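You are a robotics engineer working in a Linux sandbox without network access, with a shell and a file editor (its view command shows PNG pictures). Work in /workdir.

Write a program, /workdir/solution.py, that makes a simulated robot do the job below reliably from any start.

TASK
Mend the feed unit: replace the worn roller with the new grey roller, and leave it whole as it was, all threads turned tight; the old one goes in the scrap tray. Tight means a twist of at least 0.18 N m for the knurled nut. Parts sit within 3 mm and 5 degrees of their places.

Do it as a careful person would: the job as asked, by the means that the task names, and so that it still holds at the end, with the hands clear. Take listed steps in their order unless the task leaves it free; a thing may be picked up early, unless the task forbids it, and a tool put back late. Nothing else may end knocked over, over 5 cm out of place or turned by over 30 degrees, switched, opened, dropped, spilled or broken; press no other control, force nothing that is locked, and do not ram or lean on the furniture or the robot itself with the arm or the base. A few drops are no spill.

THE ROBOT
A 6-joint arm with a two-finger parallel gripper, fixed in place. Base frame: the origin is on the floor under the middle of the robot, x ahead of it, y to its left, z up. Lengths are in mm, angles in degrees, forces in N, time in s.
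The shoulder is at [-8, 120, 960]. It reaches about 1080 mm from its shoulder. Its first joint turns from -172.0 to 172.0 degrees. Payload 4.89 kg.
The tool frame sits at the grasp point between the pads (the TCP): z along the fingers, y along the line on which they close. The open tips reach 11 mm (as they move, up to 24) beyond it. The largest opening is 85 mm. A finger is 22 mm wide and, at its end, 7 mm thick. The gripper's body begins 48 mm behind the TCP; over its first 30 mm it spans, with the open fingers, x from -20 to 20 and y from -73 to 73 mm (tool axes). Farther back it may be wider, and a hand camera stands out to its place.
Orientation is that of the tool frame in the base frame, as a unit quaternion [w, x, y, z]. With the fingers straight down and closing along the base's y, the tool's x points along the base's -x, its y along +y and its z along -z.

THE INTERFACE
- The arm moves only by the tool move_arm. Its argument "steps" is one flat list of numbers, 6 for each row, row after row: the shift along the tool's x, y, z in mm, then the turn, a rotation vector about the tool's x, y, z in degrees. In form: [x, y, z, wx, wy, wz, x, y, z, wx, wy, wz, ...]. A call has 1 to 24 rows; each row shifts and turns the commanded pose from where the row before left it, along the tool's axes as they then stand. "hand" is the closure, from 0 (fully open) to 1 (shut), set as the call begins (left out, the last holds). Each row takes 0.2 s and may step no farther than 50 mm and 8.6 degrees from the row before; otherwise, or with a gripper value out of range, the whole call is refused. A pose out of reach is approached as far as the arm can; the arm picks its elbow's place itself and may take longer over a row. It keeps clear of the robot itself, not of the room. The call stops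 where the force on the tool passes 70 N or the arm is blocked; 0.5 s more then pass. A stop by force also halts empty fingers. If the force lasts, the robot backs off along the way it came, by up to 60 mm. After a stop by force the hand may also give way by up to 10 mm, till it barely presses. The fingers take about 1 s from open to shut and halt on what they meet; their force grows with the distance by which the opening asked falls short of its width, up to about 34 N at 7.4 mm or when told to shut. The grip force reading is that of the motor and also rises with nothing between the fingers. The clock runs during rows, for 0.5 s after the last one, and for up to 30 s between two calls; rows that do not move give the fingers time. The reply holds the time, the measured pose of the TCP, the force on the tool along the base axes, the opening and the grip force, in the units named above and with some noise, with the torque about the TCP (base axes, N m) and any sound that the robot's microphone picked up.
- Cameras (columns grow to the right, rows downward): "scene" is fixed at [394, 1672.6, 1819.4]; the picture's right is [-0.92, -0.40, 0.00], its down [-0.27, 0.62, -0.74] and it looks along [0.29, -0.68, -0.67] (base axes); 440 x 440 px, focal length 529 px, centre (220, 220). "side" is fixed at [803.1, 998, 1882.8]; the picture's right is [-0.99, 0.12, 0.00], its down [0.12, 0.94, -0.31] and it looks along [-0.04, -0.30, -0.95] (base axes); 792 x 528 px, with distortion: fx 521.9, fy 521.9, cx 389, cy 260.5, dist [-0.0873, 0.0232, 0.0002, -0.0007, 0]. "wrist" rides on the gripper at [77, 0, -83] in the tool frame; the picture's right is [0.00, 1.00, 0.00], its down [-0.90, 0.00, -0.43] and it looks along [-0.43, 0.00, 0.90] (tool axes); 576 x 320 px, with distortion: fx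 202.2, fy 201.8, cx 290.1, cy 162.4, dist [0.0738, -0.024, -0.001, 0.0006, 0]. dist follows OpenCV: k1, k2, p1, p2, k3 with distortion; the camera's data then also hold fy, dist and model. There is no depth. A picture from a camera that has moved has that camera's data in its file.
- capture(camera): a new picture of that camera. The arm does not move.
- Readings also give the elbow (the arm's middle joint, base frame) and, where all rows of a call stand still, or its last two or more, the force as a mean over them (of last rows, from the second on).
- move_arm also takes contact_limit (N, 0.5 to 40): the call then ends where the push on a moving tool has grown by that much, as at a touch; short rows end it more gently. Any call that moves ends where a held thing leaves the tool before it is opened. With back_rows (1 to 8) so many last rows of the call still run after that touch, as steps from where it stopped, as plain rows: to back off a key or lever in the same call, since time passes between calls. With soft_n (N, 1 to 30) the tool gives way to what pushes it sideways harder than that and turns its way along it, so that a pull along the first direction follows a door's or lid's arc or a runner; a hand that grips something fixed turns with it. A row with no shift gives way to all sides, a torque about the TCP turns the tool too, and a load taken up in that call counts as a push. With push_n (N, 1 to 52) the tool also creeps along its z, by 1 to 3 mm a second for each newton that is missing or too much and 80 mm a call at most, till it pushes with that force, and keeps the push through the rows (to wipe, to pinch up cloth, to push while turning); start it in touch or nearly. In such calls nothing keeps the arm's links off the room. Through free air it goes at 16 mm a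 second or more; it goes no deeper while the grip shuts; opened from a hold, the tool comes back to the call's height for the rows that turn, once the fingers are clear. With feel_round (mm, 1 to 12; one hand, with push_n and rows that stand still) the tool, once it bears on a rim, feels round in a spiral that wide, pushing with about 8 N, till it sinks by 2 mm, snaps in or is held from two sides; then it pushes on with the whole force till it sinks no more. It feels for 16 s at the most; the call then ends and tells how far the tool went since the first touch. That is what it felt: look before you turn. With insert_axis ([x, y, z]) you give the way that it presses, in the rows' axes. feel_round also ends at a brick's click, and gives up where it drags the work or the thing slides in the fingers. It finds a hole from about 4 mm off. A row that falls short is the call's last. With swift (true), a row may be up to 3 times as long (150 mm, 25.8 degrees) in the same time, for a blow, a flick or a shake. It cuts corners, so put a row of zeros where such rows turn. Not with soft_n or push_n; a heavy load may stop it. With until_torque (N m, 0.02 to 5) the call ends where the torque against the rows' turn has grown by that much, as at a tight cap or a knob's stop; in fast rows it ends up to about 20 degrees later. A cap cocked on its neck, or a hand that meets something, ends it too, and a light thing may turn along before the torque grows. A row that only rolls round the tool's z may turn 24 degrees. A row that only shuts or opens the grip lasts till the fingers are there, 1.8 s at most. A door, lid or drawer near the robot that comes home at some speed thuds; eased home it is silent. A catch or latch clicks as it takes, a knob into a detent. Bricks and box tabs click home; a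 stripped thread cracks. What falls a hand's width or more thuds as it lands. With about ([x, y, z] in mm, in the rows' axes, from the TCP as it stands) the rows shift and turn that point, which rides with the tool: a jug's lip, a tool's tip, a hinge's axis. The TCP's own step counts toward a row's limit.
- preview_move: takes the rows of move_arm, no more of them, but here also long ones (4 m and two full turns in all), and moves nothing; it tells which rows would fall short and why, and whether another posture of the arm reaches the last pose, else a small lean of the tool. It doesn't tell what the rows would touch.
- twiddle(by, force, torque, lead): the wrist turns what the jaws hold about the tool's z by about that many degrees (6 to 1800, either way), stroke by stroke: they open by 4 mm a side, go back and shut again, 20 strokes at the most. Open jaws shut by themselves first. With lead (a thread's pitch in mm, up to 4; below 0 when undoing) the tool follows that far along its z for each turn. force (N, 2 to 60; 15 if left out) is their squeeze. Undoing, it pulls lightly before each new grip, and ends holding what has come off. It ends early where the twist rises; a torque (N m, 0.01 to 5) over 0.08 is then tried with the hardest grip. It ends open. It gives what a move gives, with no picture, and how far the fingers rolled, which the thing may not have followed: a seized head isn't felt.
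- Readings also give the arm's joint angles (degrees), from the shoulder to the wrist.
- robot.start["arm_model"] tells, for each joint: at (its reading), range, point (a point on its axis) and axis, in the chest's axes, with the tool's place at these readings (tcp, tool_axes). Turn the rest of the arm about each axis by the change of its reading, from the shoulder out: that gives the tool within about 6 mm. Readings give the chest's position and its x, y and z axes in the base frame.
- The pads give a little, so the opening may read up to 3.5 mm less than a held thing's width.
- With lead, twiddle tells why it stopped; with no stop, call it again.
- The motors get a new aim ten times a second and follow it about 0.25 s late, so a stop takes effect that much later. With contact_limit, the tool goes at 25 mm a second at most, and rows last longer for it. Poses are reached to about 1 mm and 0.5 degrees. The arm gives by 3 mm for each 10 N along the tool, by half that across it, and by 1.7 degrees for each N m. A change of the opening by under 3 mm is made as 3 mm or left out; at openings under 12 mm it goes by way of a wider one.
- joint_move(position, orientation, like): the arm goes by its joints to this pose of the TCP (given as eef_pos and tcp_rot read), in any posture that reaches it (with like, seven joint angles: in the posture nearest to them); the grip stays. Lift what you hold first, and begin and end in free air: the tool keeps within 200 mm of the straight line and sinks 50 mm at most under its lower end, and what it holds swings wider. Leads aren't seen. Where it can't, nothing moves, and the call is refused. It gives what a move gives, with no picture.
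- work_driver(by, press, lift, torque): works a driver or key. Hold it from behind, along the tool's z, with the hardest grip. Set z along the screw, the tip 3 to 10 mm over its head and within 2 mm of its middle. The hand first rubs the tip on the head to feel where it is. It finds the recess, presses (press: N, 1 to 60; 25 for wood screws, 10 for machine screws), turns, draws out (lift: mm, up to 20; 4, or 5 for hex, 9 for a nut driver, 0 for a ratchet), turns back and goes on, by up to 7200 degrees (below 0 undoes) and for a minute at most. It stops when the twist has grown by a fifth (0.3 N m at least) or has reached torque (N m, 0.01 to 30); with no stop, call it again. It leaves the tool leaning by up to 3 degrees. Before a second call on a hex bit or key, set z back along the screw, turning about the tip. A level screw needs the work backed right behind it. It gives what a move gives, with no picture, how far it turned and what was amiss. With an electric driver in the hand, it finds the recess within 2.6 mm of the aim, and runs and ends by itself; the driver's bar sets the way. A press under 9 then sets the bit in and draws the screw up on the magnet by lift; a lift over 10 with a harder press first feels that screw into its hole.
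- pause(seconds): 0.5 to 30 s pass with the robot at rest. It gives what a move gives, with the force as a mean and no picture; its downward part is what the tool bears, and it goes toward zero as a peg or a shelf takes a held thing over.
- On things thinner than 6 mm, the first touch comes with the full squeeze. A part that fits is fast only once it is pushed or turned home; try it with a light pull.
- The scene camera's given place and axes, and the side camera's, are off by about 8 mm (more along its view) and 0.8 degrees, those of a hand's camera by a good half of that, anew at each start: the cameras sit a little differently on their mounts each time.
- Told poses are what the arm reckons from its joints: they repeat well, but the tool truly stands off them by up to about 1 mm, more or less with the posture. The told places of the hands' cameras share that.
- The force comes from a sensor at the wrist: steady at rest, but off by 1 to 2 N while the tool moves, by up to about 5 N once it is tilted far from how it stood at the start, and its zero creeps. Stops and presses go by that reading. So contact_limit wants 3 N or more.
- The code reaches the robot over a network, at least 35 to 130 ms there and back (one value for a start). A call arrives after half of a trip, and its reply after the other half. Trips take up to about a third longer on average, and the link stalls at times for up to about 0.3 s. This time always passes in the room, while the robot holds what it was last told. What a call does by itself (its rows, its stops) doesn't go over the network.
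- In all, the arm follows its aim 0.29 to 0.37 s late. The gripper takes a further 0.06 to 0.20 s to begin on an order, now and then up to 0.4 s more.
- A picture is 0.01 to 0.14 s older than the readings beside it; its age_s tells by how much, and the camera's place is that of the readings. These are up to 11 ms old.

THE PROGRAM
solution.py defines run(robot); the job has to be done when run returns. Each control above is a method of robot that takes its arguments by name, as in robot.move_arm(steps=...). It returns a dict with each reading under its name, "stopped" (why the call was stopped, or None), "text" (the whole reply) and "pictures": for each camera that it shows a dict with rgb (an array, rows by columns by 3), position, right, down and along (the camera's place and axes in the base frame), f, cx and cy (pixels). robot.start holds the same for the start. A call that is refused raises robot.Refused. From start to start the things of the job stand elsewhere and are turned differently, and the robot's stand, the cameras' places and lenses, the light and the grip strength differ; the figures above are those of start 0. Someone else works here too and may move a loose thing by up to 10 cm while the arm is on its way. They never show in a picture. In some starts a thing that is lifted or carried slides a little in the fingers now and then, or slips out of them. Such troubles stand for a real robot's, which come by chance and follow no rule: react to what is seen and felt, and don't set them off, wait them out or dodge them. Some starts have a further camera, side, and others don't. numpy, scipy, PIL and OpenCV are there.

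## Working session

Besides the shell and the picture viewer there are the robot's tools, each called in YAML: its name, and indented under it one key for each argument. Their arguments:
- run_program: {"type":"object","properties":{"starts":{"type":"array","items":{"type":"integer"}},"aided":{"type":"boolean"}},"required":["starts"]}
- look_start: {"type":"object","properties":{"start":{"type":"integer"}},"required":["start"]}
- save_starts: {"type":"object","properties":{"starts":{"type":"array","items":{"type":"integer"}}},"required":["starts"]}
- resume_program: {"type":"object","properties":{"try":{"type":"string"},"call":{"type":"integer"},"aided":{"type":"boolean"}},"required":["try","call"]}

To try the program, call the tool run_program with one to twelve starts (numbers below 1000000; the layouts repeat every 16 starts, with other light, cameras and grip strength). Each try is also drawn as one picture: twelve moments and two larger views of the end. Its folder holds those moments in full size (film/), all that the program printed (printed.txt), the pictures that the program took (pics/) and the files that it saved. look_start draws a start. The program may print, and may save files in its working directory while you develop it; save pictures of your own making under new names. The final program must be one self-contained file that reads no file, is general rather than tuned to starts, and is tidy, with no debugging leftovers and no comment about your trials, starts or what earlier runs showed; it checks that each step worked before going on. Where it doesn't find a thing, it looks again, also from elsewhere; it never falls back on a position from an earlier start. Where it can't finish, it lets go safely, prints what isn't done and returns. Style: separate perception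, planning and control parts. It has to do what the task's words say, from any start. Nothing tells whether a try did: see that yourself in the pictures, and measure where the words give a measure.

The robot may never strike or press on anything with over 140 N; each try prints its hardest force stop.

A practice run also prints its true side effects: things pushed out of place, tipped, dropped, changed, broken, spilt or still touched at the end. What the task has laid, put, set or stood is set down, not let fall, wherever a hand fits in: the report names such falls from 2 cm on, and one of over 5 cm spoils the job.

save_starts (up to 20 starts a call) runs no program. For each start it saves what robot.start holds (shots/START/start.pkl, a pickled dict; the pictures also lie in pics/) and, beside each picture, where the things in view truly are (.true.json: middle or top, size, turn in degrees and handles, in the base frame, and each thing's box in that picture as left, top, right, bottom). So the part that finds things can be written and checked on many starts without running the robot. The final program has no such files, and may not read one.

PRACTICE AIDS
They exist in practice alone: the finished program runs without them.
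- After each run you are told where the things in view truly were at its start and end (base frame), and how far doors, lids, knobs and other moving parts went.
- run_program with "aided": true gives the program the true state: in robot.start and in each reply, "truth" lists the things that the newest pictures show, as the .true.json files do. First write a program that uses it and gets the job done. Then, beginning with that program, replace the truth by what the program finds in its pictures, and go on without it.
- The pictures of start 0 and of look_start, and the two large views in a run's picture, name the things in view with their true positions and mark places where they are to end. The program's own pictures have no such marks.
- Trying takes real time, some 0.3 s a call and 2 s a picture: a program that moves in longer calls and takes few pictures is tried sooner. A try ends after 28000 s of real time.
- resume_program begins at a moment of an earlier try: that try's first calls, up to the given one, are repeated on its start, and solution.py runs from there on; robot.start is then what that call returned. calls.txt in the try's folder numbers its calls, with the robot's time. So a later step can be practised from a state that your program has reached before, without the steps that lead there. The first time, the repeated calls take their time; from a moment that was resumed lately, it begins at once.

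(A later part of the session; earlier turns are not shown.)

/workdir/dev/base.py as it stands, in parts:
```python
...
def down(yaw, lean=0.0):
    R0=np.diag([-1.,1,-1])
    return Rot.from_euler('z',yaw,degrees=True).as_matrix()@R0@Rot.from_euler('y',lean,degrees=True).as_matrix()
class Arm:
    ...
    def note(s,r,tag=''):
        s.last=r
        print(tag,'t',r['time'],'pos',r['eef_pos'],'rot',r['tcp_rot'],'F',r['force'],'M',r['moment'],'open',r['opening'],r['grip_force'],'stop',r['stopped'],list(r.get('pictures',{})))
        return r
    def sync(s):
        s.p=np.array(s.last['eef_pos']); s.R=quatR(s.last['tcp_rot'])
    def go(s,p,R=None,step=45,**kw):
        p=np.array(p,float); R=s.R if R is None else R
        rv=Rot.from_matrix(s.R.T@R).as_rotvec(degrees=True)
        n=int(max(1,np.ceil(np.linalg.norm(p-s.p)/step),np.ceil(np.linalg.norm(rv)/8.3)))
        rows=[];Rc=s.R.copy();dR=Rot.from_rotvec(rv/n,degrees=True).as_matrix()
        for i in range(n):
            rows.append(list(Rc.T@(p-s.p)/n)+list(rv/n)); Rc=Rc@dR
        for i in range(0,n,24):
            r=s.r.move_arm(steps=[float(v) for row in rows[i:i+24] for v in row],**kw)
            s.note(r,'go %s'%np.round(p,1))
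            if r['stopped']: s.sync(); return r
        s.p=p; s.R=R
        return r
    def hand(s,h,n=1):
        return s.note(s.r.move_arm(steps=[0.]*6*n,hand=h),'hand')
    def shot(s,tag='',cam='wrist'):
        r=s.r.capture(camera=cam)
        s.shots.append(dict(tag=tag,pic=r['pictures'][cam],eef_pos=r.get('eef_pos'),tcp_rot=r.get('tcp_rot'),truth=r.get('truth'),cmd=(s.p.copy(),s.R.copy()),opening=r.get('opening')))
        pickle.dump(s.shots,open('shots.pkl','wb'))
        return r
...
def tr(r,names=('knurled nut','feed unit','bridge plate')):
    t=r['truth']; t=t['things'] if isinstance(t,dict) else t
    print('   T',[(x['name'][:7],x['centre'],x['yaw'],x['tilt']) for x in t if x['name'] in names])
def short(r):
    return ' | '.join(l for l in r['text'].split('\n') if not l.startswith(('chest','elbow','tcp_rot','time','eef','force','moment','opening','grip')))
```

run_program:
  starts: [0]
  aided: true

```text
start 0: the program ran to its end; ended at 611 s after 323 calls; force stops 4, the hardest at 75 N; side effects: none; picture: runs/006_start0/film.png
truly, at the start (base frame, mm): feed unit middle [581.0, 523.0, 831.0], turned -49.0 degrees; drive gear middle [581.0, 523.0, 807.0], turned -49.0 degrees; grey roller middle [726.0, 470.0, 800.0], turned 150.0 degrees; brass bush middle [581.0, 523.0, 858.0], turned -49.0 degrees; bridge plate middle [581.0, 523.0, 869.0], turned -49.0 degrees; knurled nut middle [547.0, 563.0, 881.0], turned -49.0 degrees; knurled nut middle [615.0, 484.0, 881.0], turned -49.0 degrees; worn roller middle [581.0, 523.0, 832.0], turned -49.0 degrees; scrap top [837.0, 369.0, 784.0], turned -60.0 degrees; feed unit leaflet middle [359.0, 768.0, 913.0], turned -47.0 degrees; scrap tray middle [837.0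, 369.0, 794.0], turned -60.0 degrees
truly, at the end (base frame, mm): feed unit middle [695.0, 621.0, 831.0], turned -69.0 degrees; drive gear middle [696.0, 621.0, 807.0], turned -67.0 degrees; grey roller middle [582.0, 525.0, 800.0], turned 145.0 degrees; brass bush middle [925.0, 470.0, 791.0], turned -31.0 degrees; bridge plate middle [785.0, 582.0, 784.0], turned -75.0 degrees; knurled nut middle [552.0, 532.0, 787.0], turned 111.0 degrees; knurled nut middle [673.0, 383.0, 793.0], turned 71.0 degrees; worn roller middle [579.0, 526.0, 840.0], turned -64.0 degrees; scrap top [837.0, 369.0, 784.0], turned -60.0 degrees; tan leather offcut middle [675.0, 788.0, 781.0], turned -15.0 degrees; feed unit leaflet middle [357.0, 769.0, 913.0], turned -48.0 degrees; scrap tray middle [837.0, 369.0, 794.0], turned -60.0 degrees; chestnut trial strip middle [590.0, 838.0, 781.0], turned -49.0 degrees; chestnut leather offcut middle [884.0, 601.0, 781.0], turned -95.0 degrees; wide knurled knob middle [820.0, 752.0, 813.0], turned to 0.0 degrees (shut -180.0, open 180.0); spindle feed knob middle [857.0, 709.0, 808.0], turned to 0.0 degrees (shut -180.0, open 180.0)
truly, parts that move: skiver switch turns from 9 (shut) to -9 (open) degrees: 9 at the start, 9 to 9 on the way, 9 at the end; wide knurled knob turns from -180 (shut) to 180 (open) degrees: 0 at the start, 0 to 0 on the way, 0 at the end; spindle feed knob turns from -180 (shut) to 180 (open) degrees: 0 at the start, 0 to 0 on the way, 0 at the end; small knurled knob turns from -180 (shut) to 180 (open) degrees: 0 at the start, 0 to 0 on the way, 0 at the end; speed dial turns from -45 (shut) to 45 (open) degrees: -45 at the start, -45 to -45 on the way, -45 at the end; brown leather turns from 0 (shut) to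 80 (open) degrees: -0 at the start, -0 to -0 on the way, -0 at the end; brown leather turns from 0 (shut) to 80 (open) degrees: 0.6 at the start, 0.6 to 0.6 on the way, 0.6 at the end; roller tilt knob turns from -180 (shut) to 180 (open) degrees: 0 at the start, 0 to 0 on the way, 0 at the end
.001] F [-0.2, -0.5, -0.2] M [0.07, -0.01, -0.01] open 16.3 0.1 stop None []
roll 2 t 596.9 pos [537.6, 560.1, 892.7] rot [-0.003, 0.996, 0.094, 0.001] F [-1.0, -0.5, -0.2] M [0.04, -0.13, 0.01] open 16.3 0.1 stop None []
roll 2 t 597.8 pos [537.6, 560.1, 892.7] rot [-0.004, 0.997, 0.079, 0.001] F [-1.1, -0.5, -0.3] M [0.06, -0.15, 0.0] open 16.3 0.1 stop None []
roll 2 t 598.8 pos [537.6, 560.1, 892.8] rot [-0.003, 0.998, 0.062, 0.002] F [-0.5, -0.2, 0.0] M [0.01, -0.04, -0.01] open 16.3 0.0 stop None []
roll 2 t 599.7 pos [537.6, 560.2, 892.8] rot [-0.003, 0.999, 0.043, 0.002] F [-0.7, 0.0, -0.5] M [-0.02, -0.06, -0.01] open 16.3 0.1 stop None []
roll 2 t 600.6 pos [537.6, 560.2, 892.8] rot [-0.003, 1.0, 0.024, 0.002] F [-0.2, 0.1, -0.7] M [-0.03, 0.0, -0.04] open 16.3 0.1 stop None []
roll 2 t 601.6 pos [537.6, 560.2, 892.8] rot [-0.003, 1.0, 0.006, 0.002] F [-0.6, -0.1, 0.7] M [-0.01, -0.06, -0.01] open 16.3 0.0 stop None []
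roll 2 t 602.5 pos [537.7, 560.2, 892.9] rot [-0.003, 1.0, -0.01, 0.002] F [-0.6, 0.2, 0.0] M [-0.06, -0.07, -0.01] open 16.3 0.1 stop None []
roll 2 t 603.4 pos [537.7, 560.2, 892.9] rot [-0.004, 1.0, -0.028, 0.002] F [-0.3, 0.4, -0.1] M [-0.07, -0.01, 0.0] open 16.3 0.1 stop None []
roll 2 t 604.4 pos [537.7, 560.2, 892.9] rot [-0.003, 0.999, -0.043, 0.002] F [-0.6, 0.1, 0.3] M [-0.02, -0.06, 0.01] open 16.3 0.0 stop None []
hand t 605.7 pos [537.7, 560.2, 892.9] rot [-0.003, 0.999, -0.043, 0.002] F [-0.8, 0.3, 0.0] M [-0.03, -0.09, 0.01] open 36.3 0.1 stop None []
go [547.  562.8 930. ] t 606.6 pos [537.1, 560.0, 927.7] rot [-0.003, 0.999, -0.043, 0.002] F [-0.4, -0.7, -0.7] M [0.07, -0.04, -0.01] open 36.3 0.0 stop None []
   T [('feed un', [695.0, 621.0, 831.0], -69.0, 0), ('grey ro', [582.0, 525.0, 800.0], 145.0, 0), ('bridge ', [785.0, 582.0, 784.0], -75.0, 0), ('knurled', [552.0, 532.0, 787.0], 111.0, 180), ('knurled', [673.0, 383.0, 793.0], 71.0, 90), ('worn ro', [579.0, 526.0, 840.0], -64.0, 0)]
real 600.4112067222595
go [581.  523.4 930. ] t 610.8 pos [571.0, 520.5, 927.6] rot [0.004, -0.348, 0.938, 0.0] F [-1.9, 0.2, -0.2] M [-0.07, -0.26, -0.02] open 36.3 0.0 stop None []
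   T [('feed un', [695.0, 621.0, 831.0], -69.0, 0), ('grey ro', [582.0, 525.0, 800.0], 145.0, 0), ('brass b', [925.0, 470.0, 791.0], -31.0, 90), ('bridge ', [785.0, 582.0, 784.0], -75.0, 0), ('knurled', [552.0, 532.0, 787.0], 111.0, 180), ('knurled', [673.0, 383.0, 793.0], 71.0, 90), ('worn ro', [579.0, 526.0, 840.0], -64.0, 0)]
real 603.049889087677
```

```bash
cd /workdir; ls runs; sed -E 's/rot \[[^]]*\] //; s/the force on the tool changed by as much as was asked.*//' runs/006*/printed.txt | grep -v "^   T" | cut -c1-150 | head -100
```

```text
002_start0
003_start0
004_start0
005_start0
006_start0
go [ 600.  450. 1080.] t 1.8 pos [599.3, 450.3, 1079.5] F [-1.7, -0.5, -0.3] M [0.07, -0.23, 0.0] open 85.1 0.0 stop None []
go [ 581.   523.4 1000. ] t 3.7 pos [580.5, 523.8, 999.6] F [-0.5, -0.5, 0.2] M [0.08, -0.05, 0.02] open 38.4 0.0 stop None []
go [615. 484. 930.] t 6.0 pos [615.0, 484.1, 930.5] F [-1.6, -0.5, 0.3] M [0.06, -0.21, 0.01] open 35.6 0.2 stop None []
go [615.  484.  899.6] t 6.9 pos [614.9, 484.2, 899.4] F [-0.9, -0.1, 0.5] M [-0.01, -0.12, 0.01] open 35.2 0.0 stop None []
roll -180 t 12.4 pos [614.4, 484.1, 899.8] F [-0.4, -0.3, -0.2] M [-0.01, -0.12, -0.02] open 25.5 33.6 stop None []
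roll 180 t 15.5 pos [614.8, 484.3, 899.8] F [-0.8, -0.2, -0.1] M [0.02, -0.11, 0.0] open 34.5 0.1 stop None []
real 17.94920563697815
roll -180 t 18.9 pos [614.4, 483.9, 900.5] F [-4.1, -2.2, 0.1] M [0.05, -0.06, -0.01] open 25.3 28.0 stop None []
roll 180 t 22.1 pos [614.9, 484.1, 900.8] F [-0.6, -0.6, 0.4] M [0.05, -0.1, 0.02] open 34.5 0.1 stop None []
real 27.29818058013916
roll -180 t 25.7 pos [614.5, 484.0, 901.1] F [-4.5, -1.2, 0.8] M [-0.05, -0.14, -0.02] open 25.3 27.3 stop None []
roll 180 t 28.6 pos [614.4, 484.0, 900.9] F [-0.4, -0.1, -0.2] M [0.0, -0.04, 0.01] open 34.5 0.1 stop None []
roll -180 t 32.0 pos [614.8, 484.1, 901.6] F [-1.1, 0.1, 0.1] M [0.08, -0.13, -0.02] open 25.3 33.4 stop None []
roll 180 t 35.1 pos [614.7, 484.0, 902.2] F [-0.2, -0.8, -1.2] M [0.11, -0.03, -0.01] open 34.5 0.0 stop None []
roll -180 t 38.6 pos [614.5, 484.0, 902.9] F [-1.4, -0.5, 0.5] M [0.04, -0.21, -0.03] open 25.3 27.5 stop None []
roll 180 t 41.6 pos [615.3, 484.4, 902.7] F [-0.9, -0.2, -0.7] M [0.01, -0.1, -0.02] open 34.5 0.1 stop None []
roll -180 t 45.1 pos [613.8, 483.9, 903.3] F [-4.2, -1.6, 0.3] M [0.02, -0.17, -0.03] open 25.3 33.3 stop None []
roll 180 t 48.2 pos [614.8, 484.2, 903.7] F [-0.8, -0.1, 0.3] M [0.0, -0.09, 0.0] open 34.5 0.0 stop None []
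real 62.41054630279541
roll -180 t 51.8 pos [614.4, 484.0, 904.4] F [-3.9, -1.8, 0.7] M [0.05, -0.08, -0.01] open 25.3 26.9 stop None []
roll 180 t 55.0 pos [615.2, 484.2, 904.4] F [-0.9, 0.1, -0.1] M [-0.03, -0.13, 0.01] open 34.5 0.0 stop None []
roll -180 t 58.3 pos [614.0, 483.8, 905.1] F [-4.0, -1.5, -0.4] M [0.01, -0.15, -0.03] open 25.3 33.2 stop None []
roll 180 t 61.4 pos [614.9, 484.3, 905.1] F [-0.6, -0.3, -0.2] M [0.02, -0.08, 0.01] open 34.5 0.1 stop None []
roll -180 t 64.8 pos [614.2, 484.1, 905.6] F [-4.1, -0.9, 0.1] M [-0.02, -0.15, -0.03] open 25.3 27.2 stop None []
roll 180 t 67.8 pos [614.9, 484.2, 906.0] F [-0.5, -0.2, -0.7] M [0.01, -0.06, 0.02] open 34.5 0.2 stop None []
roll -180 t 71.1 pos [614.3, 484.1, 906.6] F [-3.6, -1.9, 0.4] M [0.02, -0.05, -0.03] open 25.3 26.6 stop None []
roll 180 t 74.0 pos [615.1, 484.1, 906.7] F [-1.2, -0.6, 0.0] M [0.06, -0.17, 0.01] open 34.5 0.0 stop None []
roll -180 t 77.4 pos [614.2, 483.9, 907.2] F [-4.1, -1.4, 1.1] M [-0.04, -0.06, -0.02] open 25.3 33.9 stop None []
roll 180 t 80.4 pos [615.1, 484.2, 907.4] F [-0.6, 0.4, -0.2] M [-0.07, -0.08, -0.03] open 34.5 0.0 stop None []
roll -180 t 83.7 pos [614.2, 484.0, 908.1] F [-4.2, -1.6, 0.9] M [0.0, -0.1, -0.04] open 25.3 27.8 stop None []
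go [615.  484.  910.6] t 85.1 pos [614.1, 484.0, 908.1] F [-1.7, -0.2, 0.4] M [-0.03, -0.06, 0.02] open 25.3 27.3 stop stopped in row 4: 
real 114.71920084953308
roll 180 t 88.3 pos [615.0, 484.2, 908.4] F [-0.3, -0.2, -0.5] M [0.0, -0.03, 0.01] open 34.5 0.0 stop None []
roll -180 t 91.8 pos [614.6, 484.3, 909.3] F [-1.4, -0.7, -0.2] M [0.08, -0.19, 0.0] open 25.3 33.1 stop None []
go [614.1 484.  913.6] t 93.6 pos [614.7, 484.2, 913.4] F [-1.1, -0.3, -0.7] M [0.02, -0.17, -0.02] open 25.3 33.6 stop None []
real 125.9279797077179
go [615. 484. 930.] t 94.5 pos [616.2, 483.9, 930.7] F [-1.2, -0.3, -0.9] M [0.03, -0.17, -0.03] open 25.3 32.7 stop None []
go [680. 380. 930.] t 98.5 pos [680.9, 379.2, 930.7] F [-1.1, 0.4, 0.2] M [-0.08, -0.16, 0.0] open 25.3 32.9 stop None []
go [680.  380.  813.6] t 99.8 pos [681.3, 379.6, 814.8] F [-1.0, -0.6, 0.2] M [0.08, -0.13, -0.01] open 25.3 33.5 stop None []
real 132.3306028842926
go [680.  380.  801.6] t 101.6 pos [681.3, 379.7, 808.6] F [-0.2, 0.4, 0.8] M [-0.05, -0.07, 0.02] open 25.3 33.7 stop stopped in row 6: 
hand t 102.7 pos [681.3, 379.7, 808.5] F [-0.4, 0.2, 0.5] M [-0.02, -0.05, 0.02] open 38.4 0.1 stop None []
go [680.  380.  835.6] t 103.6 pos [679.7, 380.3, 835.1] F [-0.7, -0.2, -0.8] M [-0.01, -0.09, -0.02] open 38.4 0.2 stop None []
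real 136.0820426940918
go [680. 380. 930.] t 105.1 pos [679.6, 380.0, 930.4] F [-1.0, 0.0, -0.2] M [-0.03, -0.12, 0.01] open 38.4 0.0 stop None []
go [547.  562.8 930. ] t 107.2 pos [546.8, 563.1, 929.3] F [-0.3, -0.1, 0.2] M [0.02, -0.04, 0.0] open 35.2 0.0 stop None []
go [547.  562.8 899.6] t 108.2 pos [546.9, 563.0, 899.0] F [-1.3, -0.4, 0.2] M [0.05, -0.16, 0.01] open 35.2 0.1 stop None []
roll -180 t 114.4 pos [546.3, 562.9, 899.0] F [-3.3, -0.9, 0.3] M [-0.13, -0.08, 0.0] open 25.5 32.8 stop None []
roll 180 t 117.5 pos [547.4, 563.1, 898.7] F [-0.6, 0.0, 0.1] M [0.0, -0.07, -0.01] open 34.0 0.1 stop None []
real 154.69162583351135
roll -180 t 120.9 pos [546.2, 562.7, 899.1] F [-4.0, -2.5, 0.3] M [0.07, -0.11, -0.02] open 25.3 27.5 stop None []
roll 180 t 123.9 pos [547.1, 563.6, 898.9] F [-0.5, 0.2, 0.3] M [-0.04, -0.07, 0.01] open 34.5 0.0 stop None []
real 163.97965264320374
roll -180 t 128.0 pos [546.3, 562.7, 899.7] F [-4.8, -1.5, 0.1] M [-0.08, -0.17, -0.02] open 25.3 33.5 stop None []
roll 180 t 131.2 pos [547.4, 563.2, 900.1] F [-0.3, -0.1, -0.2] M [0.0, -0.05, -0.01] open 34.0 0.1 stop None []
roll -180 t 134.6 pos [546.2, 562.9, 900.6] F [-4.1, -2.0, 0.1] M [0.03, -0.12, -0.04] open 25.3 26.7 stop None []
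roll 180 t 137.7 pos [547.4, 563.0, 900.8] F [-0.7, 0.3, -0.7] M [-0.04, -0.11, -0.01] open 34.5 0.1 stop None []
roll -180 t 141.8 pos [546.4, 562.7, 901.5] F [-3.7, -1.5, 0.5] M [0.01, -0.04, -0.01] open 25.3 33.7 stop None []
roll 180 t 144.9 pos [547.3, 563.0, 901.5] F [-1.1, -0.3, 0.4] M [0.02, -0.13, -0.01] open 34.0 0.0 stop None []
roll -180 t 148.2 pos [546.3, 562.8, 901.9] F [-4.2, -3.0, -0.4] M [0.12, -0.09, -0.05] open 25.3 26.9 stop None []
roll 180 t 151.3 pos [547.0, 563.2, 902.1] F [-0.4, -0.5, -0.1] M [0.05, -0.06, -0.01] open 34.0 0.2 stop None []
real 205.07654356956482
roll -180 t 154.7 pos [546.1, 562.8, 902.7] F [-2.7, -1.5, 0.2] M [-0.03, 0.06, -0.07] open 25.3 26.9 stop None []
roll 180 t 157.8 pos [547.3, 562.9, 903.6] F [-0.5, 0.5, 0.0] M [-0.09, -0.08, -0.01] open 34.5 0.1 stop None []
roll -180 t 161.1 pos [546.4, 562.8, 904.0] F [-4.1, -1.6, 0.6] M [-0.03, -0.1, -0.05] open 25.3 27.2 stop None []
roll 180 t 164.2 pos [547.6, 563.3, 904.4] F [-1.4, 0.5, -0.1] M [-0.1, -0.18, -0.02] open 34.5 0.0 stop None []
roll -180 t 167.5 pos [545.9, 562.7, 905.0] F [-5.2, -2.1, 0.6] M [0.02, -0.23, -0.03] open 25.3 27.4 stop None []
roll 180 t 170.6 pos [546.9, 563.0, 905.0] F [-1.3, -0.2, -0.5] M [0.01, -0.16, 0.01] open 34.5 0.1 stop None []
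roll -180 t 173.9 pos [546.5, 563.0, 905.5] F [-3.9, -1.7, -0.3] M [-0.07, -0.08, -0.03] open 25.3 32.9 stop None []
roll 180 t 176.9 pos [547.3, 563.4, 905.4] F [-0.8, 0.3, 0.0] M [-0.07, -0.13, 0.0] open 34.5 0.1 stop None []
roll -180 t 180.2 pos [546.0, 562.7, 906.5] F [-3.7, -2.7, 0.0] M [0.06, 0.0, -0.03] open 25.3 27.2 stop None []
roll 180 t 183.6 pos [547.1, 563.2, 906.8] F [-1.0, 0.4, 0.2] M [-0.08, -0.12, -0.01] open 34.5 0.0 stop None []
roll -180 t 186.9 pos [546.3, 562.6, 907.4] F [-5.1, -1.7, 0.3] M [0.03, -0.14, -0.04] open 25.3 33.9 stop None []
go [547.  562.8 910.6] t 188.4 pos [546.3, 562.6, 907.4] F [-2.7, 0.7, 0.1] M [-0.2, -0.22, 0.01] open 25.3 33.2 stop stopped in row 5: 
real 256.81477427482605
roll 180 t 191.6 pos [547.1, 563.0, 907.8] F [-1.0, 0.6, 0.1] M [-0.08, -0.14, 0.0] open 34.5 0.0 stop None []
roll -180 t 195.0 pos [546.6, 563.2, 908.2] F [-3.2, -1.9, 0.6] M [-0.06, 0.05, 0.0] open 25.3 27.1 stop None []
go [546.3 562.6 912.9] t 196.7 pos [547.7, 563.5, 912.9] F [-1.4, -0.2, -1.0] M [0.03, -0.21, -0.01] open 25.3 26.6 stop None []
real 270.0237832069397
go [547.  562.8 930. ] t 197.7 pos [547.4, 563.4, 930.3] F [-1.4, -0.1, -0.5] M [0.02, -0.18, -0.01] open 25.3 27.1 stop None []
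go [720. 340. 930.] t 202.0 pos [720.0, 340.3, 930.3] F [-1.1, -0.5, -0.7] M [0.04, -0.16, -0.01] open 25.3 27.4 stop None []
go [720.  340.  813.6] t 203.3 pos [720.2, 340.2, 814.3] F [-0.5, -0.2, -0.5] M [0.01, -0.06, 0.0] open 25.3 27.7 stop None []
real 277.69050550460815
go [720.  340.  801.6] t 205.2 pos [719.9, 340.3, 807.7] F [-0.2, -0.4, 0.3] M [0.08, -0.06, 0.0] open 25.3 27.2 stop stopped in row 6: 
hand t 206.3 pos [719.8, 340.2, 807.7] F [-0.4, -0.4, 0.1] M [0.05, -0.05, 0.0] open 38.4 0.0 stop None []
go [720.  340.  835.6] t 207.3 pos [720.0, 340.5, 835.4] F [-0.6, 0.1, 0.0] M [-0.01, -0.06, -0.01] open 38.4 0.1 stop None []
real 282.0383822917938
go [720. 340. 930.] t 208.7 pos [719.8, 339.3, 929.4] F [-1.5, -0.3, -0.3] M [0.02, -0.2, -0.01] open 38.4 0.0 stop None []
go [581.  523.4 930. ] t 211.0 pos [580.5, 523.1, 930.6] F [-0.8, -0.3, 0.4] M [0.04, -0.11, -0.01] open 38.4 0.1 stop None []
go [581.  523.4 920.1] t 211.9 pos [580.4, 523.1, 920.7] F [-1.0, -0.5, 1.0] M [0.07, -0.12, -0.02] open 38.4 0.1 stop None []
real 286.13573384284973
go [581.  523.4 890.1] t 212.9 pos [580.5, 523.1, 891.1] F [-1.2, 0.1, 0.7] M [-0.01, -0.16, 0.0] open 38.4 0.1 stop None []
hand t 214.4 pos [580.6, 523.1, 891.0] F [-0.9, 0.1, 0.5] M [0.06, -0.19, -0.01] open 23.9 27.9 stop None []
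real 290.1076889038086
go [581.  523.4 920.1] t 216.0 pos [580.5, 523.2, 920.8] F [-0.6, 0.2, -2.4] M [-0.05, -0.07, -0.01] open 23.9 27.5 stop None []
go [581.  523.4 930. ] t 216.9 pos [580.4, 523.4, 930.9] F [-0.8, 0.2, -2.6] M [-0.04, -0.1, -0.01] open 23.9 27.6 stop None []
real 294.78411078453064
go [770. 570. 930.] t 218.9 pos [760.8, 566.5, 930.6] F [-1.8, 0.2, -1.8] M [-0.01, -0.24, 0.03] open 23.9 28.1 stop None []
go [770.  570.  813.1] t 220.2 pos [761.6, 567.5, 814.5] F [-0.3, -0.1, -2.2] M [0.0, -0.02, 0.01] open 23.9 28.3 stop None []
real 299.66528129577637
```

```bash
cd /workdir; sed -E 's/rot \[[^]]*\] //; s/the force on the tool changed by as much as was asked.*//' runs/006*/printed.txt | grep -v "^real" | sed -n '92,165p' | sed -E "s/\.0//g; s/'//g" | cut -c1-290
```

```text
go [581.  523.4 890.1] t 212.9 pos [580.5, 523.1, 891.1] F [-1.2, 0.1, 0.7] M [-01, -0.16, 0] open 38.4 0.1 stop None []
hand t 214.4 pos [580.6, 523.1, 891] F [-0.9, 0.1, 0.5] M [06, -0.19, -01] open 23.9 27.9 stop None []
   T [(feed un, [581, 523, 831], -49, 0), (grey ro, [726, 470, 800], 150, 0), (bridge , [581, 523, 869], -49, 0), (knurled, [720, 340, 787], -2, 0), (knurled, [681, 379, 787], -2, 0), (worn ro, [581, 523, 832], -49, 0)]
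go [581.  523.4 920.1] t 216 pos [580.5, 523.2, 920.8] F [-0.6, 0.2, -2.4] M [-05, -07, -01] open 23.9 27.5 stop None []
go [581.  523.4 930. ] t 216.9 pos [580.4, 523.4, 930.9] F [-0.8, 0.2, -2.6] M [-04, -0.1, -01] open 23.9 27.6 stop None []
   T [(feed un, [581, 523, 831], -49, 0), (grey ro, [726, 470, 800], 150, 0), (bridge , [580, 523, 909], -49, 0), (knurled, [720, 340, 787], -2, 0), (knurled, [681, 379, 787], -2, 0), (worn ro, [581, 523, 832], -49, 0)]
go [770. 570. 930.] t 218.9 pos [760.8, 566.5, 930.6] F [-1.8, 0.2, -1.8] M [-01, -0.24, 03] open 23.9 28.1 stop None []
go [770.  570.  813.1] t 220.2 pos [761.6, 567.5, 814.5] F [-0.3, -0.1, -2.2] M [0, -02, 01] open 23.9 28.3 stop None []
   T [(feed un, [581, 523, 831], -49, 0), (grey ro, [726, 470, 800], 150, 0), (bridge , [762, 568, 793], -49, 0), (knurled, [720, 340, 787], -2, 0), (knurled, [681, 379, 787], -2, 0), (worn ro, [581, 523, 832], -49, 0)]
go [770.  570.  801.1] t 222.2 pos [761.5, 567.6, 806.1] F [-1.3, -0.8, -1.6] M [0.1, -0.19, -01] open 23.9 28 stop stopped in row 6: 
hand t 223.5 pos [761.5, 567.6, 806.1] F [-1.4, -0.4, 0.2] M [04, -0.19, -01] open 37.5 0.1 stop None []
go [770.  570.  835.1] t 224.4 pos [769.3, 569.4, 835.1] F [-1, 0.8, -0.3] M [-0.13, -09, -02] open 37.5 0.1 stop None []
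   T [(feed un, [581, 523, 831], -49, 0), (grey ro, [726, 470, 800], 150, 0), (bridge , [762, 568, 784], -49, 0), (knurled, [720, 340, 787], -2, 0), (knurled, [681, 379, 787], -2, 0), (worn ro, [581, 523, 832], -49, 0)]
go [770. 570. 930.] t 226 pos [767.9, 569, 908.4] F [-1.3, 0.6, -0.8] M [-0.12, -0.17, -02] open 37.5 0.1 stop None []
go [581.  523.4 930. ] t 227.9 pos [579.3, 521.3, 906.7] F [-0.7, 0.4, -0.1] M [-07, -08, -01] open 37.5 0 stop None []
go [581.  523.4 907.2] t 228.9 pos [579.3, 521.5, 884.4] F [-1.1, 0.1, 0.3] M [-04, -0.15, -01] open 37.5 0 stop None []
   T [(feed un, [581, 523, 831], -49, 0), (grey ro, [726, 470, 800], 150, 0), (brass b, [581, 523, 858], -49, 0), (bridge , [762, 568, 784], -49, 0), (knurled, [720, 340, 787], -2, 0), (knurled, [681, 379, 787], -2, 0), (worn ro, [581, 523, 832], -49, 0)]
go [581.  523.4 877.2] t 230.6 pos [580.6, 522.4, 854.4] F [1.3, 1.9, 0.8] M [0, -0.2, 0] open 36.1 2.9 stop None []
hand t 231.7 pos [580.5, 522.4, 854.4] F [1.3, 1.7, 2.5] M [-05, -0.15, 0] open 36.1 33.7 stop None []
   T [(feed un, [581, 523, 831], -49, 0), (grey ro, [726, 470, 800], 150, 0), (brass b, [580, 523, 858], -49, 0), (bridge , [762, 568, 784], -49, 0), (knurled, [720, 340, 787], -2, 0), (knurled, [681, 379, 787], -2, 0), (worn ro, [580, 523, 832], -49, 0)]
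go [581.  523.4 907.2] t 233.3 pos [580.4, 522.3, 881.4] F [5.3, 3.9, -4.7] M [03, -0.18, 0] open 36.1 33.8 stop None []
go [581.  523.4 930. ] t 234.2 pos [580.2, 522.2, 903.5] F [3.1, 5.6, -4.2] M [07, -0.38, -02] open 36.1 34.1 stop None []
   T [(feed un, [581, 523, 831], -49, 0), (grey ro, [726, 470, 800], 150, 0), (brass b, [580, 523, 907], -49, 0), (bridge , [762, 568, 784], -49, 0), (knurled, [720, 340, 787], -2, 0), (knurled, [681, 379, 787], -2, 0), (worn ro, [580, 523, 881], -49, 0)]
go [700. 620. 930.] t 235.8 pos [694.5, 614.7, 912.3] F [-8.7, -5.8, 9.3] M [-0.74, 0.54, 0] open 39.6 33.9 stop None []
go [700.  620.  813.2] t 237.3 pos [697.4, 618.2, 834.8] F [-9.3, -4, 7.9] M [-03, -0.11, 0] open 35.2 33.9 stop stopped in row 3: the force on the tool passed its limit at 75 N (the readings are from after the stop); the commanded pose is now the measured one []
   T [(feed un, [695, 620, 831], -69, 0), (grey ro, [726, 470, 800], 150, 0), (brass b, [694, 610, 863], -17, 90), (bridge , [785, 582, 784], -75, 0), (knurled, [720, 340, 787], -2, 0), (knurled, [681, 379, 787], -2, 0), (worn ro, [695, 620, 832], -59, 0)]
go [700.  620.  801.2] t 238.6 pos [697.3, 618.2, 834.8] F [-4.6, -1.2, 1.2] M [02, -0.11, 01] open 35.2 34.1 stop stopped in row 3: 
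hand t 240.7 pos [697.4, 618, 834.7] F [-1.3, -0.1, -0.4] M [0, -0.18, 0] open 36.3 0 stop None []
go [700.  620.  835.2] t 241.6 pos [698.4, 619, 834.6] F [-9.5, -7.3, 0.3] M [07, -0.18, 04] open 37.5 5 stop None []
   T [(feed un, [695, 620, 831], -69, 0), (grey ro, [726, 470, 800], 150, 0), (brass b, [694, 610, 863], -17, 90), (bridge , [785, 582, 784], -75, 0), (knurled, [720, 340, 787], -2, 0), (knurled, [681, 379, 787], -2, 0), (worn ro, [695, 620, 832], -59, 0)]
go [700. 620. 930.] t 243 pos [701, 620.6, 929.6] F [-0.9, -0.2, -0.1] M [05, -0.12, -01] open 36.3 0.1 stop None []
go [581.  523.4 930. ] t 244.5 pos [582.1, 524.7, 929.9] F [-0.5, 0.1, 0] M [-03, -04, 01] open 50.4 0 stop None []
go [581.  523.4 880. ] t 245.7 pos [582, 524.8, 879.6] F [-0.6, 0.2, 0] M [-03, -08, -03] open 50.4 0.1 stop None []
   T [(feed un, [695, 620, 831], -69, 0), (grey ro, [726, 470, 800], 150, 0), (bridge , [785, 582, 784], -75, 0), (knurled, [720, 340, 787], -2, 0), (knurled, [681, 379, 787], -2, 0), (worn ro, [695, 620, 832], -68, 0)]
go [581.  523.4 850. ] t 246.7 pos [582.2, 524.7, 849.6] F [-1.9, -0.2, 0.1] M [0, -0.26, 0] open 50.4 0 stop None []
hand t 248 pos [582.1, 524.6, 849.5] F [-1.8, -0.1, 0.2] M [-01, -0.24, 01] open 27.1 0.1 stop None []
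   T [(feed un, [695, 620, 831], -69, 0), (grey ro, [726, 470, 800], 150, 0), (bridge , [785, 582, 784], -75, 0), (knurled, [720, 340, 787], -2, 0), (knurled, [681, 379, 787], -2, 0), (worn ro, [695, 620, 832], -68, 0)]
go [581.  523.4 880. ] t 249.6 pos [581.9, 524.8, 879.6] F [-0.3, 0.4, -0.4] M [-08, -04, -01] open 27.1 0 stop None []
go [581.  523.4 930. ] t 250.7 pos [581.7, 524.7, 929.6] F [-1, 0.1, -0.5] M [-05, -0.11, -01] open 27.1 0.1 stop None []
   T [(feed un, [695, 620, 831], -69, 0), (grey ro, [726, 470, 800], 150, 0), (bridge , [785, 582, 784], -75, 0), (knurled, [720, 340, 787], -2, 0), (knurled, [681, 379, 787], -2, 0), (worn ro, [695, 620, 832], -68, 0)]
go [837. 369. 930.] t 252.9 pos [837.7, 369.7, 930.3] F [-0.6, 0.5, 0.7] M [-0.11, -07, 0] open 27.1 0 stop None []
go [837. 369. 830.] t 254.2 pos [838.1, 369.9, 830.7] F [-0.2, 0, -0.3] M [01, -01, -01] open 27.1 0.2 stop None []
   T [(feed un, [695, 620, 831], -69, 0), (grey ro, [726, 470, 800], 150, 0), (brass b, [925, 470, 791], -31, 90), (bridge , [785, 582, 784], -75, 0), (knurled, [720, 340, 787], -2, 0), (knurled, [681, 379, 787], -2, 0), (worn ro, [695, 620, 832], -68, 0)]
go [837. 369. 818.] t 256.2 pos [838.1, 370, 818.5] F [-1.5, 0.6, -0.2] M [-0.11, -0.23, -01] open 27.1 0 stop None []
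hand t 257.5 pos [838.1, 370, 818.5] F [-1.5, 0.5, -0.3] M [-0.11, -0.22, -01] open 46.5 0 stop None []
go [837. 369. 852.] t 258.5 pos [838.2, 369.8, 852] F [-2, 0.1, -0.7] M [-04, -0.29, -01] open 46.5 0.2 stop None []
   T [(feed un, [695, 620, 831], -69, 0), (grey ro, [726, 470, 800], 150, 0), (brass b, [925, 470, 791], -31, 90), (bridge , [785, 582, 784], -75, 0), (knurled, [720, 340, 787], -2, 0), (knurled, [681, 379, 787], -2, 0), (worn ro, [695, 620, 832], -68, 0)]
go [837. 369. 930.] t 259.7 pos [838.1, 370, 930.2] F [-0.7, -0.6, -0.5] M [06, -0.1, -05] open 46.5 0 stop None []
go [726. 470. 930.] t 261.2 pos [727, 470.5, 929.9] F [-1.6, 0.4, 0] M [-06, -0.22, -01] open 50.4 0 stop None []
go [726. 470. 848.] t 262.5 pos [727.3, 470.7, 847.6] F [-0.4, 0.4, 0.4] M [-05, -02, -01] open 50.4 0 stop None []
   T [(feed un, [695, 620, 831], -69, 0), (grey ro, [726, 470, 800], 150, 0), (bridge , [785, 582, 784], -75, 0), (knurled, [720, 340, 787], -2, 0), (knurled, [681, 379, 787], -2, 0), (worn ro, [695, 620, 832], -68, 0)]
go [726. 470. 818.] t 263.5 pos [727.3, 470.8, 818.4] F [-0.8, 0, 0.1] M [01, -09, 01] open 50.4 0 stop None []
hand t 265.7 pos [727.3, 470.7, 818.1] F [-1.1, -0.1, 0.5] M [01, -0.14, -01] open 35.2 33 stop None []
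   T [(feed un, [695, 620, 831], -69, 0), (grey ro, [727, 471, 800], 149, 0), (bridge , [785, 582, 784], -75, 0), (knurled, [720, 340, 787], -2, 0), (knurled, [681, 379, 787], -2, 0), (worn ro, [695, 620, 832], -68, 0)]
go [726. 470. 848.] t 267.3 pos [727.4, 470.9, 847.6] F [-0.6, -0.5, -1.6] M [06, -06, -02] open 35.2 32.5 stop None []
go [726. 470. 930.] t 268.4 pos [727.4, 470.8, 930] F [-0.3, 0.1, -1.2] M [-03, -01, -01] open 35.2 33.7 stop None []
   T [(feed un, [695, 620, 831], -69, 0), (grey ro, [727, 471, 912], 149, 0), (brass b, [925, 470, 791], -31, 90), (bridge , [785, 582, 784], -75, 0), (knurled, [720, 340, 787], -2, 0), (knurled, [681, 379, 787], -2, 0), (worn ro, [695, 620, 832], -68, 0)]
go [581.  523.4 930. ] t 270.1 pos [582.1, 524.5, 929.6] F [-0.1, 0.5, -0.5] M [-07, -01, -01] open 35.2 33.7 stop None []
go [581.  523.4 920. ] t 271 pos [582.3, 524.6, 919.8] F [-1.1, 0.4, -0.1] M [-08, -0.15, 0] open 35.2 32.7 stop None []
   T [(feed un, [695, 620, 831], -69, 0), (grey ro, [582, 525, 902], 149, 0), (bridge , [785, 582, 784], -75, 0), (knurled, [720, 340, 787], -2, 0), (knurled, [681, 379, 787], -2, 0), (worn ro, [695, 620, 832], -68, 0)]
go [581.  523.4 847. ] t 276.6 pos [582.1, 524.8, 850.2] F [-0.8, -0.6, -1] M [09, -09, -01] open 35.2 33.1 stop None []
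go [581.  523.4 847. ] t 277.5 pos [582.4, 524.7, 847.5] F [-0.7, 0, -0.8] M [0, -09, -02] open 35.2 33.6 stop None []
   T [(feed un, [695, 620, 831], -69, 0), (grey ro, [582, 525, 830], 149, 0), (bridge , [785, 582, 784], -75, 0), (knurled, [720, 340, 787], -2, 0), (knurled, [681, 379, 787], -2, 0), (worn ro, [695, 620, 832], -68, 0)]
hand t 278.9 pos [582.4, 524.8, 847.5] F [-0.7, 0.2, 0.2] M [-04, -0.1, -01] open 48.3 0.1 stop None []
go [581.  523.4 930. ] t 280.1 pos [582.2, 524.7, 929.7] F [-0.9, -0.4, -0.3] M [04, -0.12, -03] open 48.3 0.1 stop None []
   T [(feed un, [695, 620, 831], -69, 0), (grey ro, [582, 525, 800], 145, 0), (bridge , [785, 582, 784], -75, 0), (knurled, [720, 340, 787], -2, 0), (knurled, [681, 379, 787], -2, 0), (worn ro, [695, 620, 832], -68, 0)]
go [700. 620. 930.] t 281.7 pos [701.2, 620.9, 929.7] F [-0.8, 0.1, -0.3] M [-02, -0.11, -01] open 36.3 0 stop None []
go [700.  620.  835.2] t 283 pos [701.2, 620.3, 873] F [-1.5, -0.6, 1.9] M [-07, 04, -03] open 36.8 0.8 stop stopped in row 3: the force on the tool passed its limit at 70 N (the readings are from after the stop); the commanded pose is now the measured one []
   T [(feed un, [695, 620, 831], -69, 0), (grey ro, [582, 525, 800], 145, 0), (bridge , [785, 582, 784], -75, 0), (knurled, [720, 340, 787], -2, 0), (knurled, [681, 379, 787], -2, 0), (worn ro, [695, 620, 832], -68, 0)]
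go [700.  620.  805.2] t 284.1 pos [699.7, 618.5, 863.4] F [-5.3, -4.7, -3.2] M [-0.11, 03, 02] open 37.5 3.2 stop stopped in row 2: the force on the tool passed its limit at 70 N (the readings are from after the stop); the commanded pose is now the measured one []
hand t 285.6 pos [698.5, 617.8, 866.6] F [-9.7, -8.2, 0] M [-0.14, -02, 02] open 34.7 34.2 stop None []
   T [(feed un, [695, 620, 831], -69, 0), (grey ro, [582, 525, 800], 145, 0), (bridge , [785, 582, 784], -75, 0), (knurled, [720, 340, 787], -2, 0), (knurled, [681, 379, 787], -2, 0), (worn ro, [695, 621, 834], -64, 0)]
go [700.  620.  835.2] t 287.2 pos [698.2, 618.4, 857.1] F [-5.9, -5, 2.4] M [07, -08, 03] open 34.7 34.1 stop stopped in row 4: the force on the tool passed its limit at 70 N (the readings are from after the stop); the commanded pose is now the measured one []
go [700. 620. 930.] t 288.6 pos [700.7, 620.6, 928.9] F [-1, 1.1, -0.8] M [-0.18, -0.13, 0] open 34.7 33.8 stop None []
```

View /workdir/runs/006_start0/film.png

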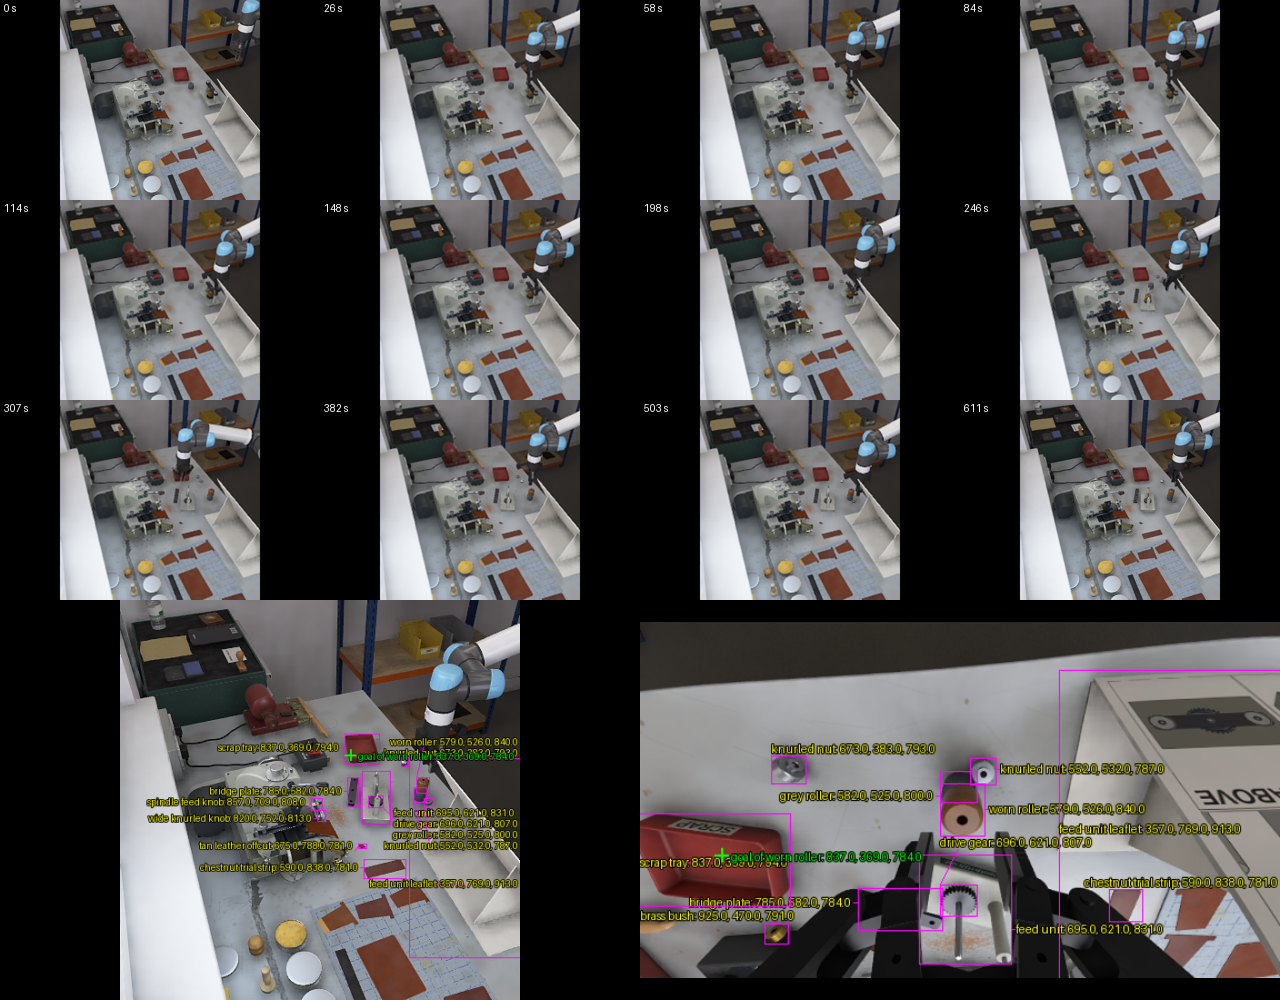

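```bash
cd /workdir; grep -n -E "^[0-9]+ 22[2-7]\." runs/006_start0/calls.txt; grep -o "stop stopped.*" runs/006_start0/printed.txt | sed -E 's/row [0-9]+/row N/; s/[0-9]+ N/X N/' | sort | uniq -c; python3 - <<'E'
import pickle,numpy as np,json,glob
d=pickle.load(open('shots/0/start.pkl','rb')); m=d['arm_model']
P=np.array(m['point']);A=np.array(m['axis']);n=A[1]; 
def pl(v): return v-n*(v@n)
print('upper',np.linalg.norm(pl(P[3]-P[1])),'fore',np.linalg.norm(pl(P[4]-P[3])),'lat',(np.array(m['tcp'])-P[0])@n,'d5',np.linalg.norm(pl(P[6]-P[5])[:2]),'tool',P[5][2]-m['tcp'][2], 'sh',pl(P[1]-P[0]))
def Rmax(z): return np.hypot(np.sqrt(816.8**2-(z+242.1-960)**2)+100,127)
for z in (805,820,850,880,900,908.4,920,930.6,950,980,1000,1050,1100,1200): print(z,round(Rmax(z),1))
for s in range(16):
    th={}
    for f in glob.glob(f'shots/{s}/pics/*.true.json'):
        for t in json.load(open(f))['things']: th[(t['name'],tuple(t.get('centre',t.get('top'))))]=t
    print(s,[(k[0][:6],round(np.hypot(k[1][0]-60,k[1][1]))) for k in sorted(th) if k[0] in('knurled nut','grey roller','scrap','feed unit')], pickle.load(open(f'shots/{s}/start.pkl','rb'))['arm_model']['point'][0])
E
```

```text
101:101 222.2 s move_arm
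102:102 223.5 s move_arm
103:103 224.4 s move_arm
104:104 224.5 s capture
105:105 226.0 s move_arm
106:106 227.9 s move_arm
      6 stop stopped in row N: the force on the tool changed by as much as was asked; the commanded pose now lies on the row's line, as far along as the tool got []
      4 stop stopped in row N: the force on the tool passed its limit at X N (the readings are from after the stop); the commanded pose is now the measured one []
upper 424.94587979114596 fore 392.03527844445915 lat 133.94970999999998 d5 100.03524375401055 tool 242.10000000000002 sh [-0.00634115 -0.00131915  0.        ]
805 920.9
820 919.2
850 914.9
880 909.5
900 905.2
908.4 903.2
920 900.4
930.6 897.6
950 892.2
980 882.8
1000 875.8
1050 855.7
1100 831.7
1200 769.9
0 [('feed u', 738), ('grey r', 815), ('knurle', 744), ('knurle', 736), ('scrap', 860)] [60.0, 0.0, 0.0]
1 [('feed u', 657), ('grey r', 704), ('knurle', 634), ('knurle', 683), ('scrap', 721)] [60.0, 0.0, 0.0]
2 [('feed u', 797), ('grey r', 897), ('knurle', 803), ('knurle', 795), ('scrap', 854)] [60.0, 0.0, 0.0]
3 [('feed u', 715), ('grey r', 738), ('knurle', 744), ('knurle', 690), ('scrap', 728)] [60.0, 0.0, 0.0]
4 [('feed u', 731), ('grey r', 716), ('knurle', 718), ('knurle', 746), ('scrap', 751)] [60.0, 0.0, 0.0]
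5 [('feed u', 872), ('grey r', 823), ('knurle', 826), ('knurle', 917), ('scrap', 792)] [60.0, 0.0, 0.0]
6 [('feed u', 878), ('grey r', 753), ('knurle', 897), ('knurle', 861), ('scrap', 804)] [60.0, 0.0, 0.0]
7 [('feed u', 802), ('grey r', 716), ('knurle', 763), ('knurle', 842), ('scrap', 773)] [60.0, 0.0, 0.0]
8 [('feed u', 865), ('grey r', 834), ('knurle', 815), ('knurle', 916), ('scrap', 814)] [60.0, 0.0, 0.0]
9 [('feed u', 798), ('grey r', 791), ('knurle', 753), ('knurle', 844), ('scrap', 800)] [60.0, 0.0, 0.0]
10 [('feed u', 818), ('grey r', 853), ('knurle', 804), ('knurle', 836), ('scrap', 814)] [60.0, 0.0, 0.0]
11 [('feed u', 853), ('grey r', 926), ('knurle', 887), ('knurle', 821), ('scrap', 889)] [60.0, 0.0, 0.0]
12 [('feed u', 836), ('grey r', 804), ('knurle', 835), ('knurle', 840), ('scrap', 835)] [60.0, 0.0, 0.0]
13 [('feed u', 867), ('grey r', 820), ('knurle', 835), ('knurle', 901), ('scrap', 784)] [60.0, 0.0, 0.0]
14 [('feed u', 773), ('grey r', 881), ('knurle', 781), ('knurle', 768), ('scrap', 865)] [60.0, 0.0, 0.0]
15 [('feed u', 767), ('grey r', 779), ('knurle', 781), ('knurle', 756), ('scrap', 762)] [60.0, 0.0, 0.0]
```

```bash
cd /workdir; python3 - <<'E'
s=open('dev/base.py').read()
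s=s.replace("""            if r['stopped']: s.sync(); return r
        s.p=p; s.R=R
""","""            if r['stopped']:
                if 'row\\'s line' in r['stopped']:
                    d=(p-s.p)/np.linalg.norm(p-s.p); s.p=s.p+d*((np.array(r['eef_pos'])-s.p)@d)
                else: s.sync()
                return r
        s.p=p; s.R=R
        if np.linalg.norm(np.array(r['eef_pos'])-p)>4 and not kw: raise RuntimeError('short')
""")
open('dev/base.py','w').write(s)
E
cat dev/base.py > solution.py; cat >> solution.py <<'E'
ALL=('knurled nut','feed unit','bridge plate','brass bush','worn roller','grey roller')
def H(w): return float(np.clip(1-w/85,0,1))
def run(robot):
    a=Arm(robot); t0=time.time()
    U=np.array([580.8,523.3]); uy=-49.2; ax=np.array([np.cos(np.radians(uy)),np.sin(np.radians(uy))])
    Y=uy+180
    def P(xy,z): return [xy[0],xy[1],z]
    def roll(deg,hand,wait,lead=0,rate=24,**kw):
        n=int(np.ceil(abs(deg)/rate)); rows=[0.]*6*wait+[0,0,lead*deg/360/n,0,0,deg/n]*n
        r=robot.move_arm(steps=rows,hand=hand,**kw); a.note(r,'roll %.0f'%deg)
        if r['stopped']: a.sync()
        else: a.R=a.R@Rot.from_euler('z',deg,degrees=True).as_matrix(); a.p=a.p+[0,0,-lead*deg/360]
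        return r
    def T(tag,names=ALL): print('#',tag,len(a.shots)); tr(a.shot(tag),names)
    def place(xy,z,yaw,w):
        a.go(P(xy,a.p[2]),down(yaw)); a.go(P(xy,z+8)); a.go(P(xy,z-4),step=2,contact_limit=4); a.hand(H(w)); a.go(P(xy,z+30)); T('placed'); a.go(P(xy,930))
    def pick(xy,z,yaw,w,top=930):
        a.go(P(xy,top),down(yaw),hand=H(w+14)); a.go(P(xy,z+30)); T('prepick'); a.go(P(xy,z)); a.hand(1.); T('picked'); a.go(P(xy,z+30),step=8); a.go(P(xy,top)); T('lifted')
    def tol(xy,z0,z1,yaw,offs):
        for o in offs:
            a.go(P(xy+o[:2],z0),down(yaw+o[2])); print('TOL',o); r=a.go(P(xy+o[:2],z1),step=3,contact_limit=6); a.go(P(xy+o[:2],z0),step=8)
    def insert(xy,z0,z1,yaw,w,release=True):
        a.go(P(xy,930),down(yaw)); a.go(P(xy,z0)); T('preins'); r=a.go(P(xy,z1-3),step=3,contact_limit=5); T('ins')
        if r['eef_pos'][2]>z1+2.5:
            r=robot.move_arm(steps=[0.]*12,push_n=10,feel_round=4); a.note(r,'feel'); print(short(r)); a.sync(); T('felt')
            if r['eef_pos'][2]>z1+2.5: raise RuntimeError('miss')
        if release: a.hand(H(w)); a.go(P(xy,930)); T('done')
    a.go([740,550,880]); a.go([700,520,930],down(Y))
    nuts=[U+52*ax,U-52*ax]; spots=[np.array([681.3,379.5]),np.array([720,340.])]
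    PS=np.array([761.7,567.8]); BS=np.array([690,600.])
    offs=[np.array(o) for o in ([0,0,0],[0.8,0,0],[0,1.4,0],[-2,0,0],[0,-2.7,0])]
    pick(U,877.2,Y,22); tol(U,908,886,Y,offs); a.go(P(U,930)); place(BS,805.2,Y,36)
    pick(U,850,Y,36); tol(U,920,895,Y,offs); a.go(P(U,930)); T('bare'); place([837,369],822,Y,46)
    a.go(P(U,930)); T('bare')
    pick([726,470],818,Y,36); insert(U,920,850,Y,48)
    pick(BS,805.2,Y,22); insert(U,908,877.2,Y,36)
    a.go([700,520,930]); a.go([740,550,880]);  pick(PS,805.1,Y,24,top=880); a.go([700,520,930]); a.go(P(U,930))
    tol(U,914,889,Y,offs+[np.array([0,0,1.]),np.array([0,0,-2.])]); insert(U,914,890.1,Y,38)
    for N,S in zip(nuts,spots):
        pick(S,805.6,Y-60,26); a.go(P(N,930),down(199)); tol(N,913,902,199,offs); insert(N,913,905.6,199,0,release=False)
        for k in range(16):
            r=roll(180,1.,3,lead=1,rate=24 if k<10 else 10,until_torque=0.1)
            if r['stopped']: print(r['stopped']); break
            roll(-180,H(34),2)
            if k in (0,1,5): T('stroke',('knurled nut','feed unit'))
        T('snug')
        for k in range(15):
            r=roll(2,1.,0)
            if abs(r['moment'][2])>0.35: break
        T('tight'); a.hand(H(36)); a.go(P(N,930)); T('tight')
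    a.go(P(U,930),down(Y-90)); T('end')
E
```

```text
(no output)
```

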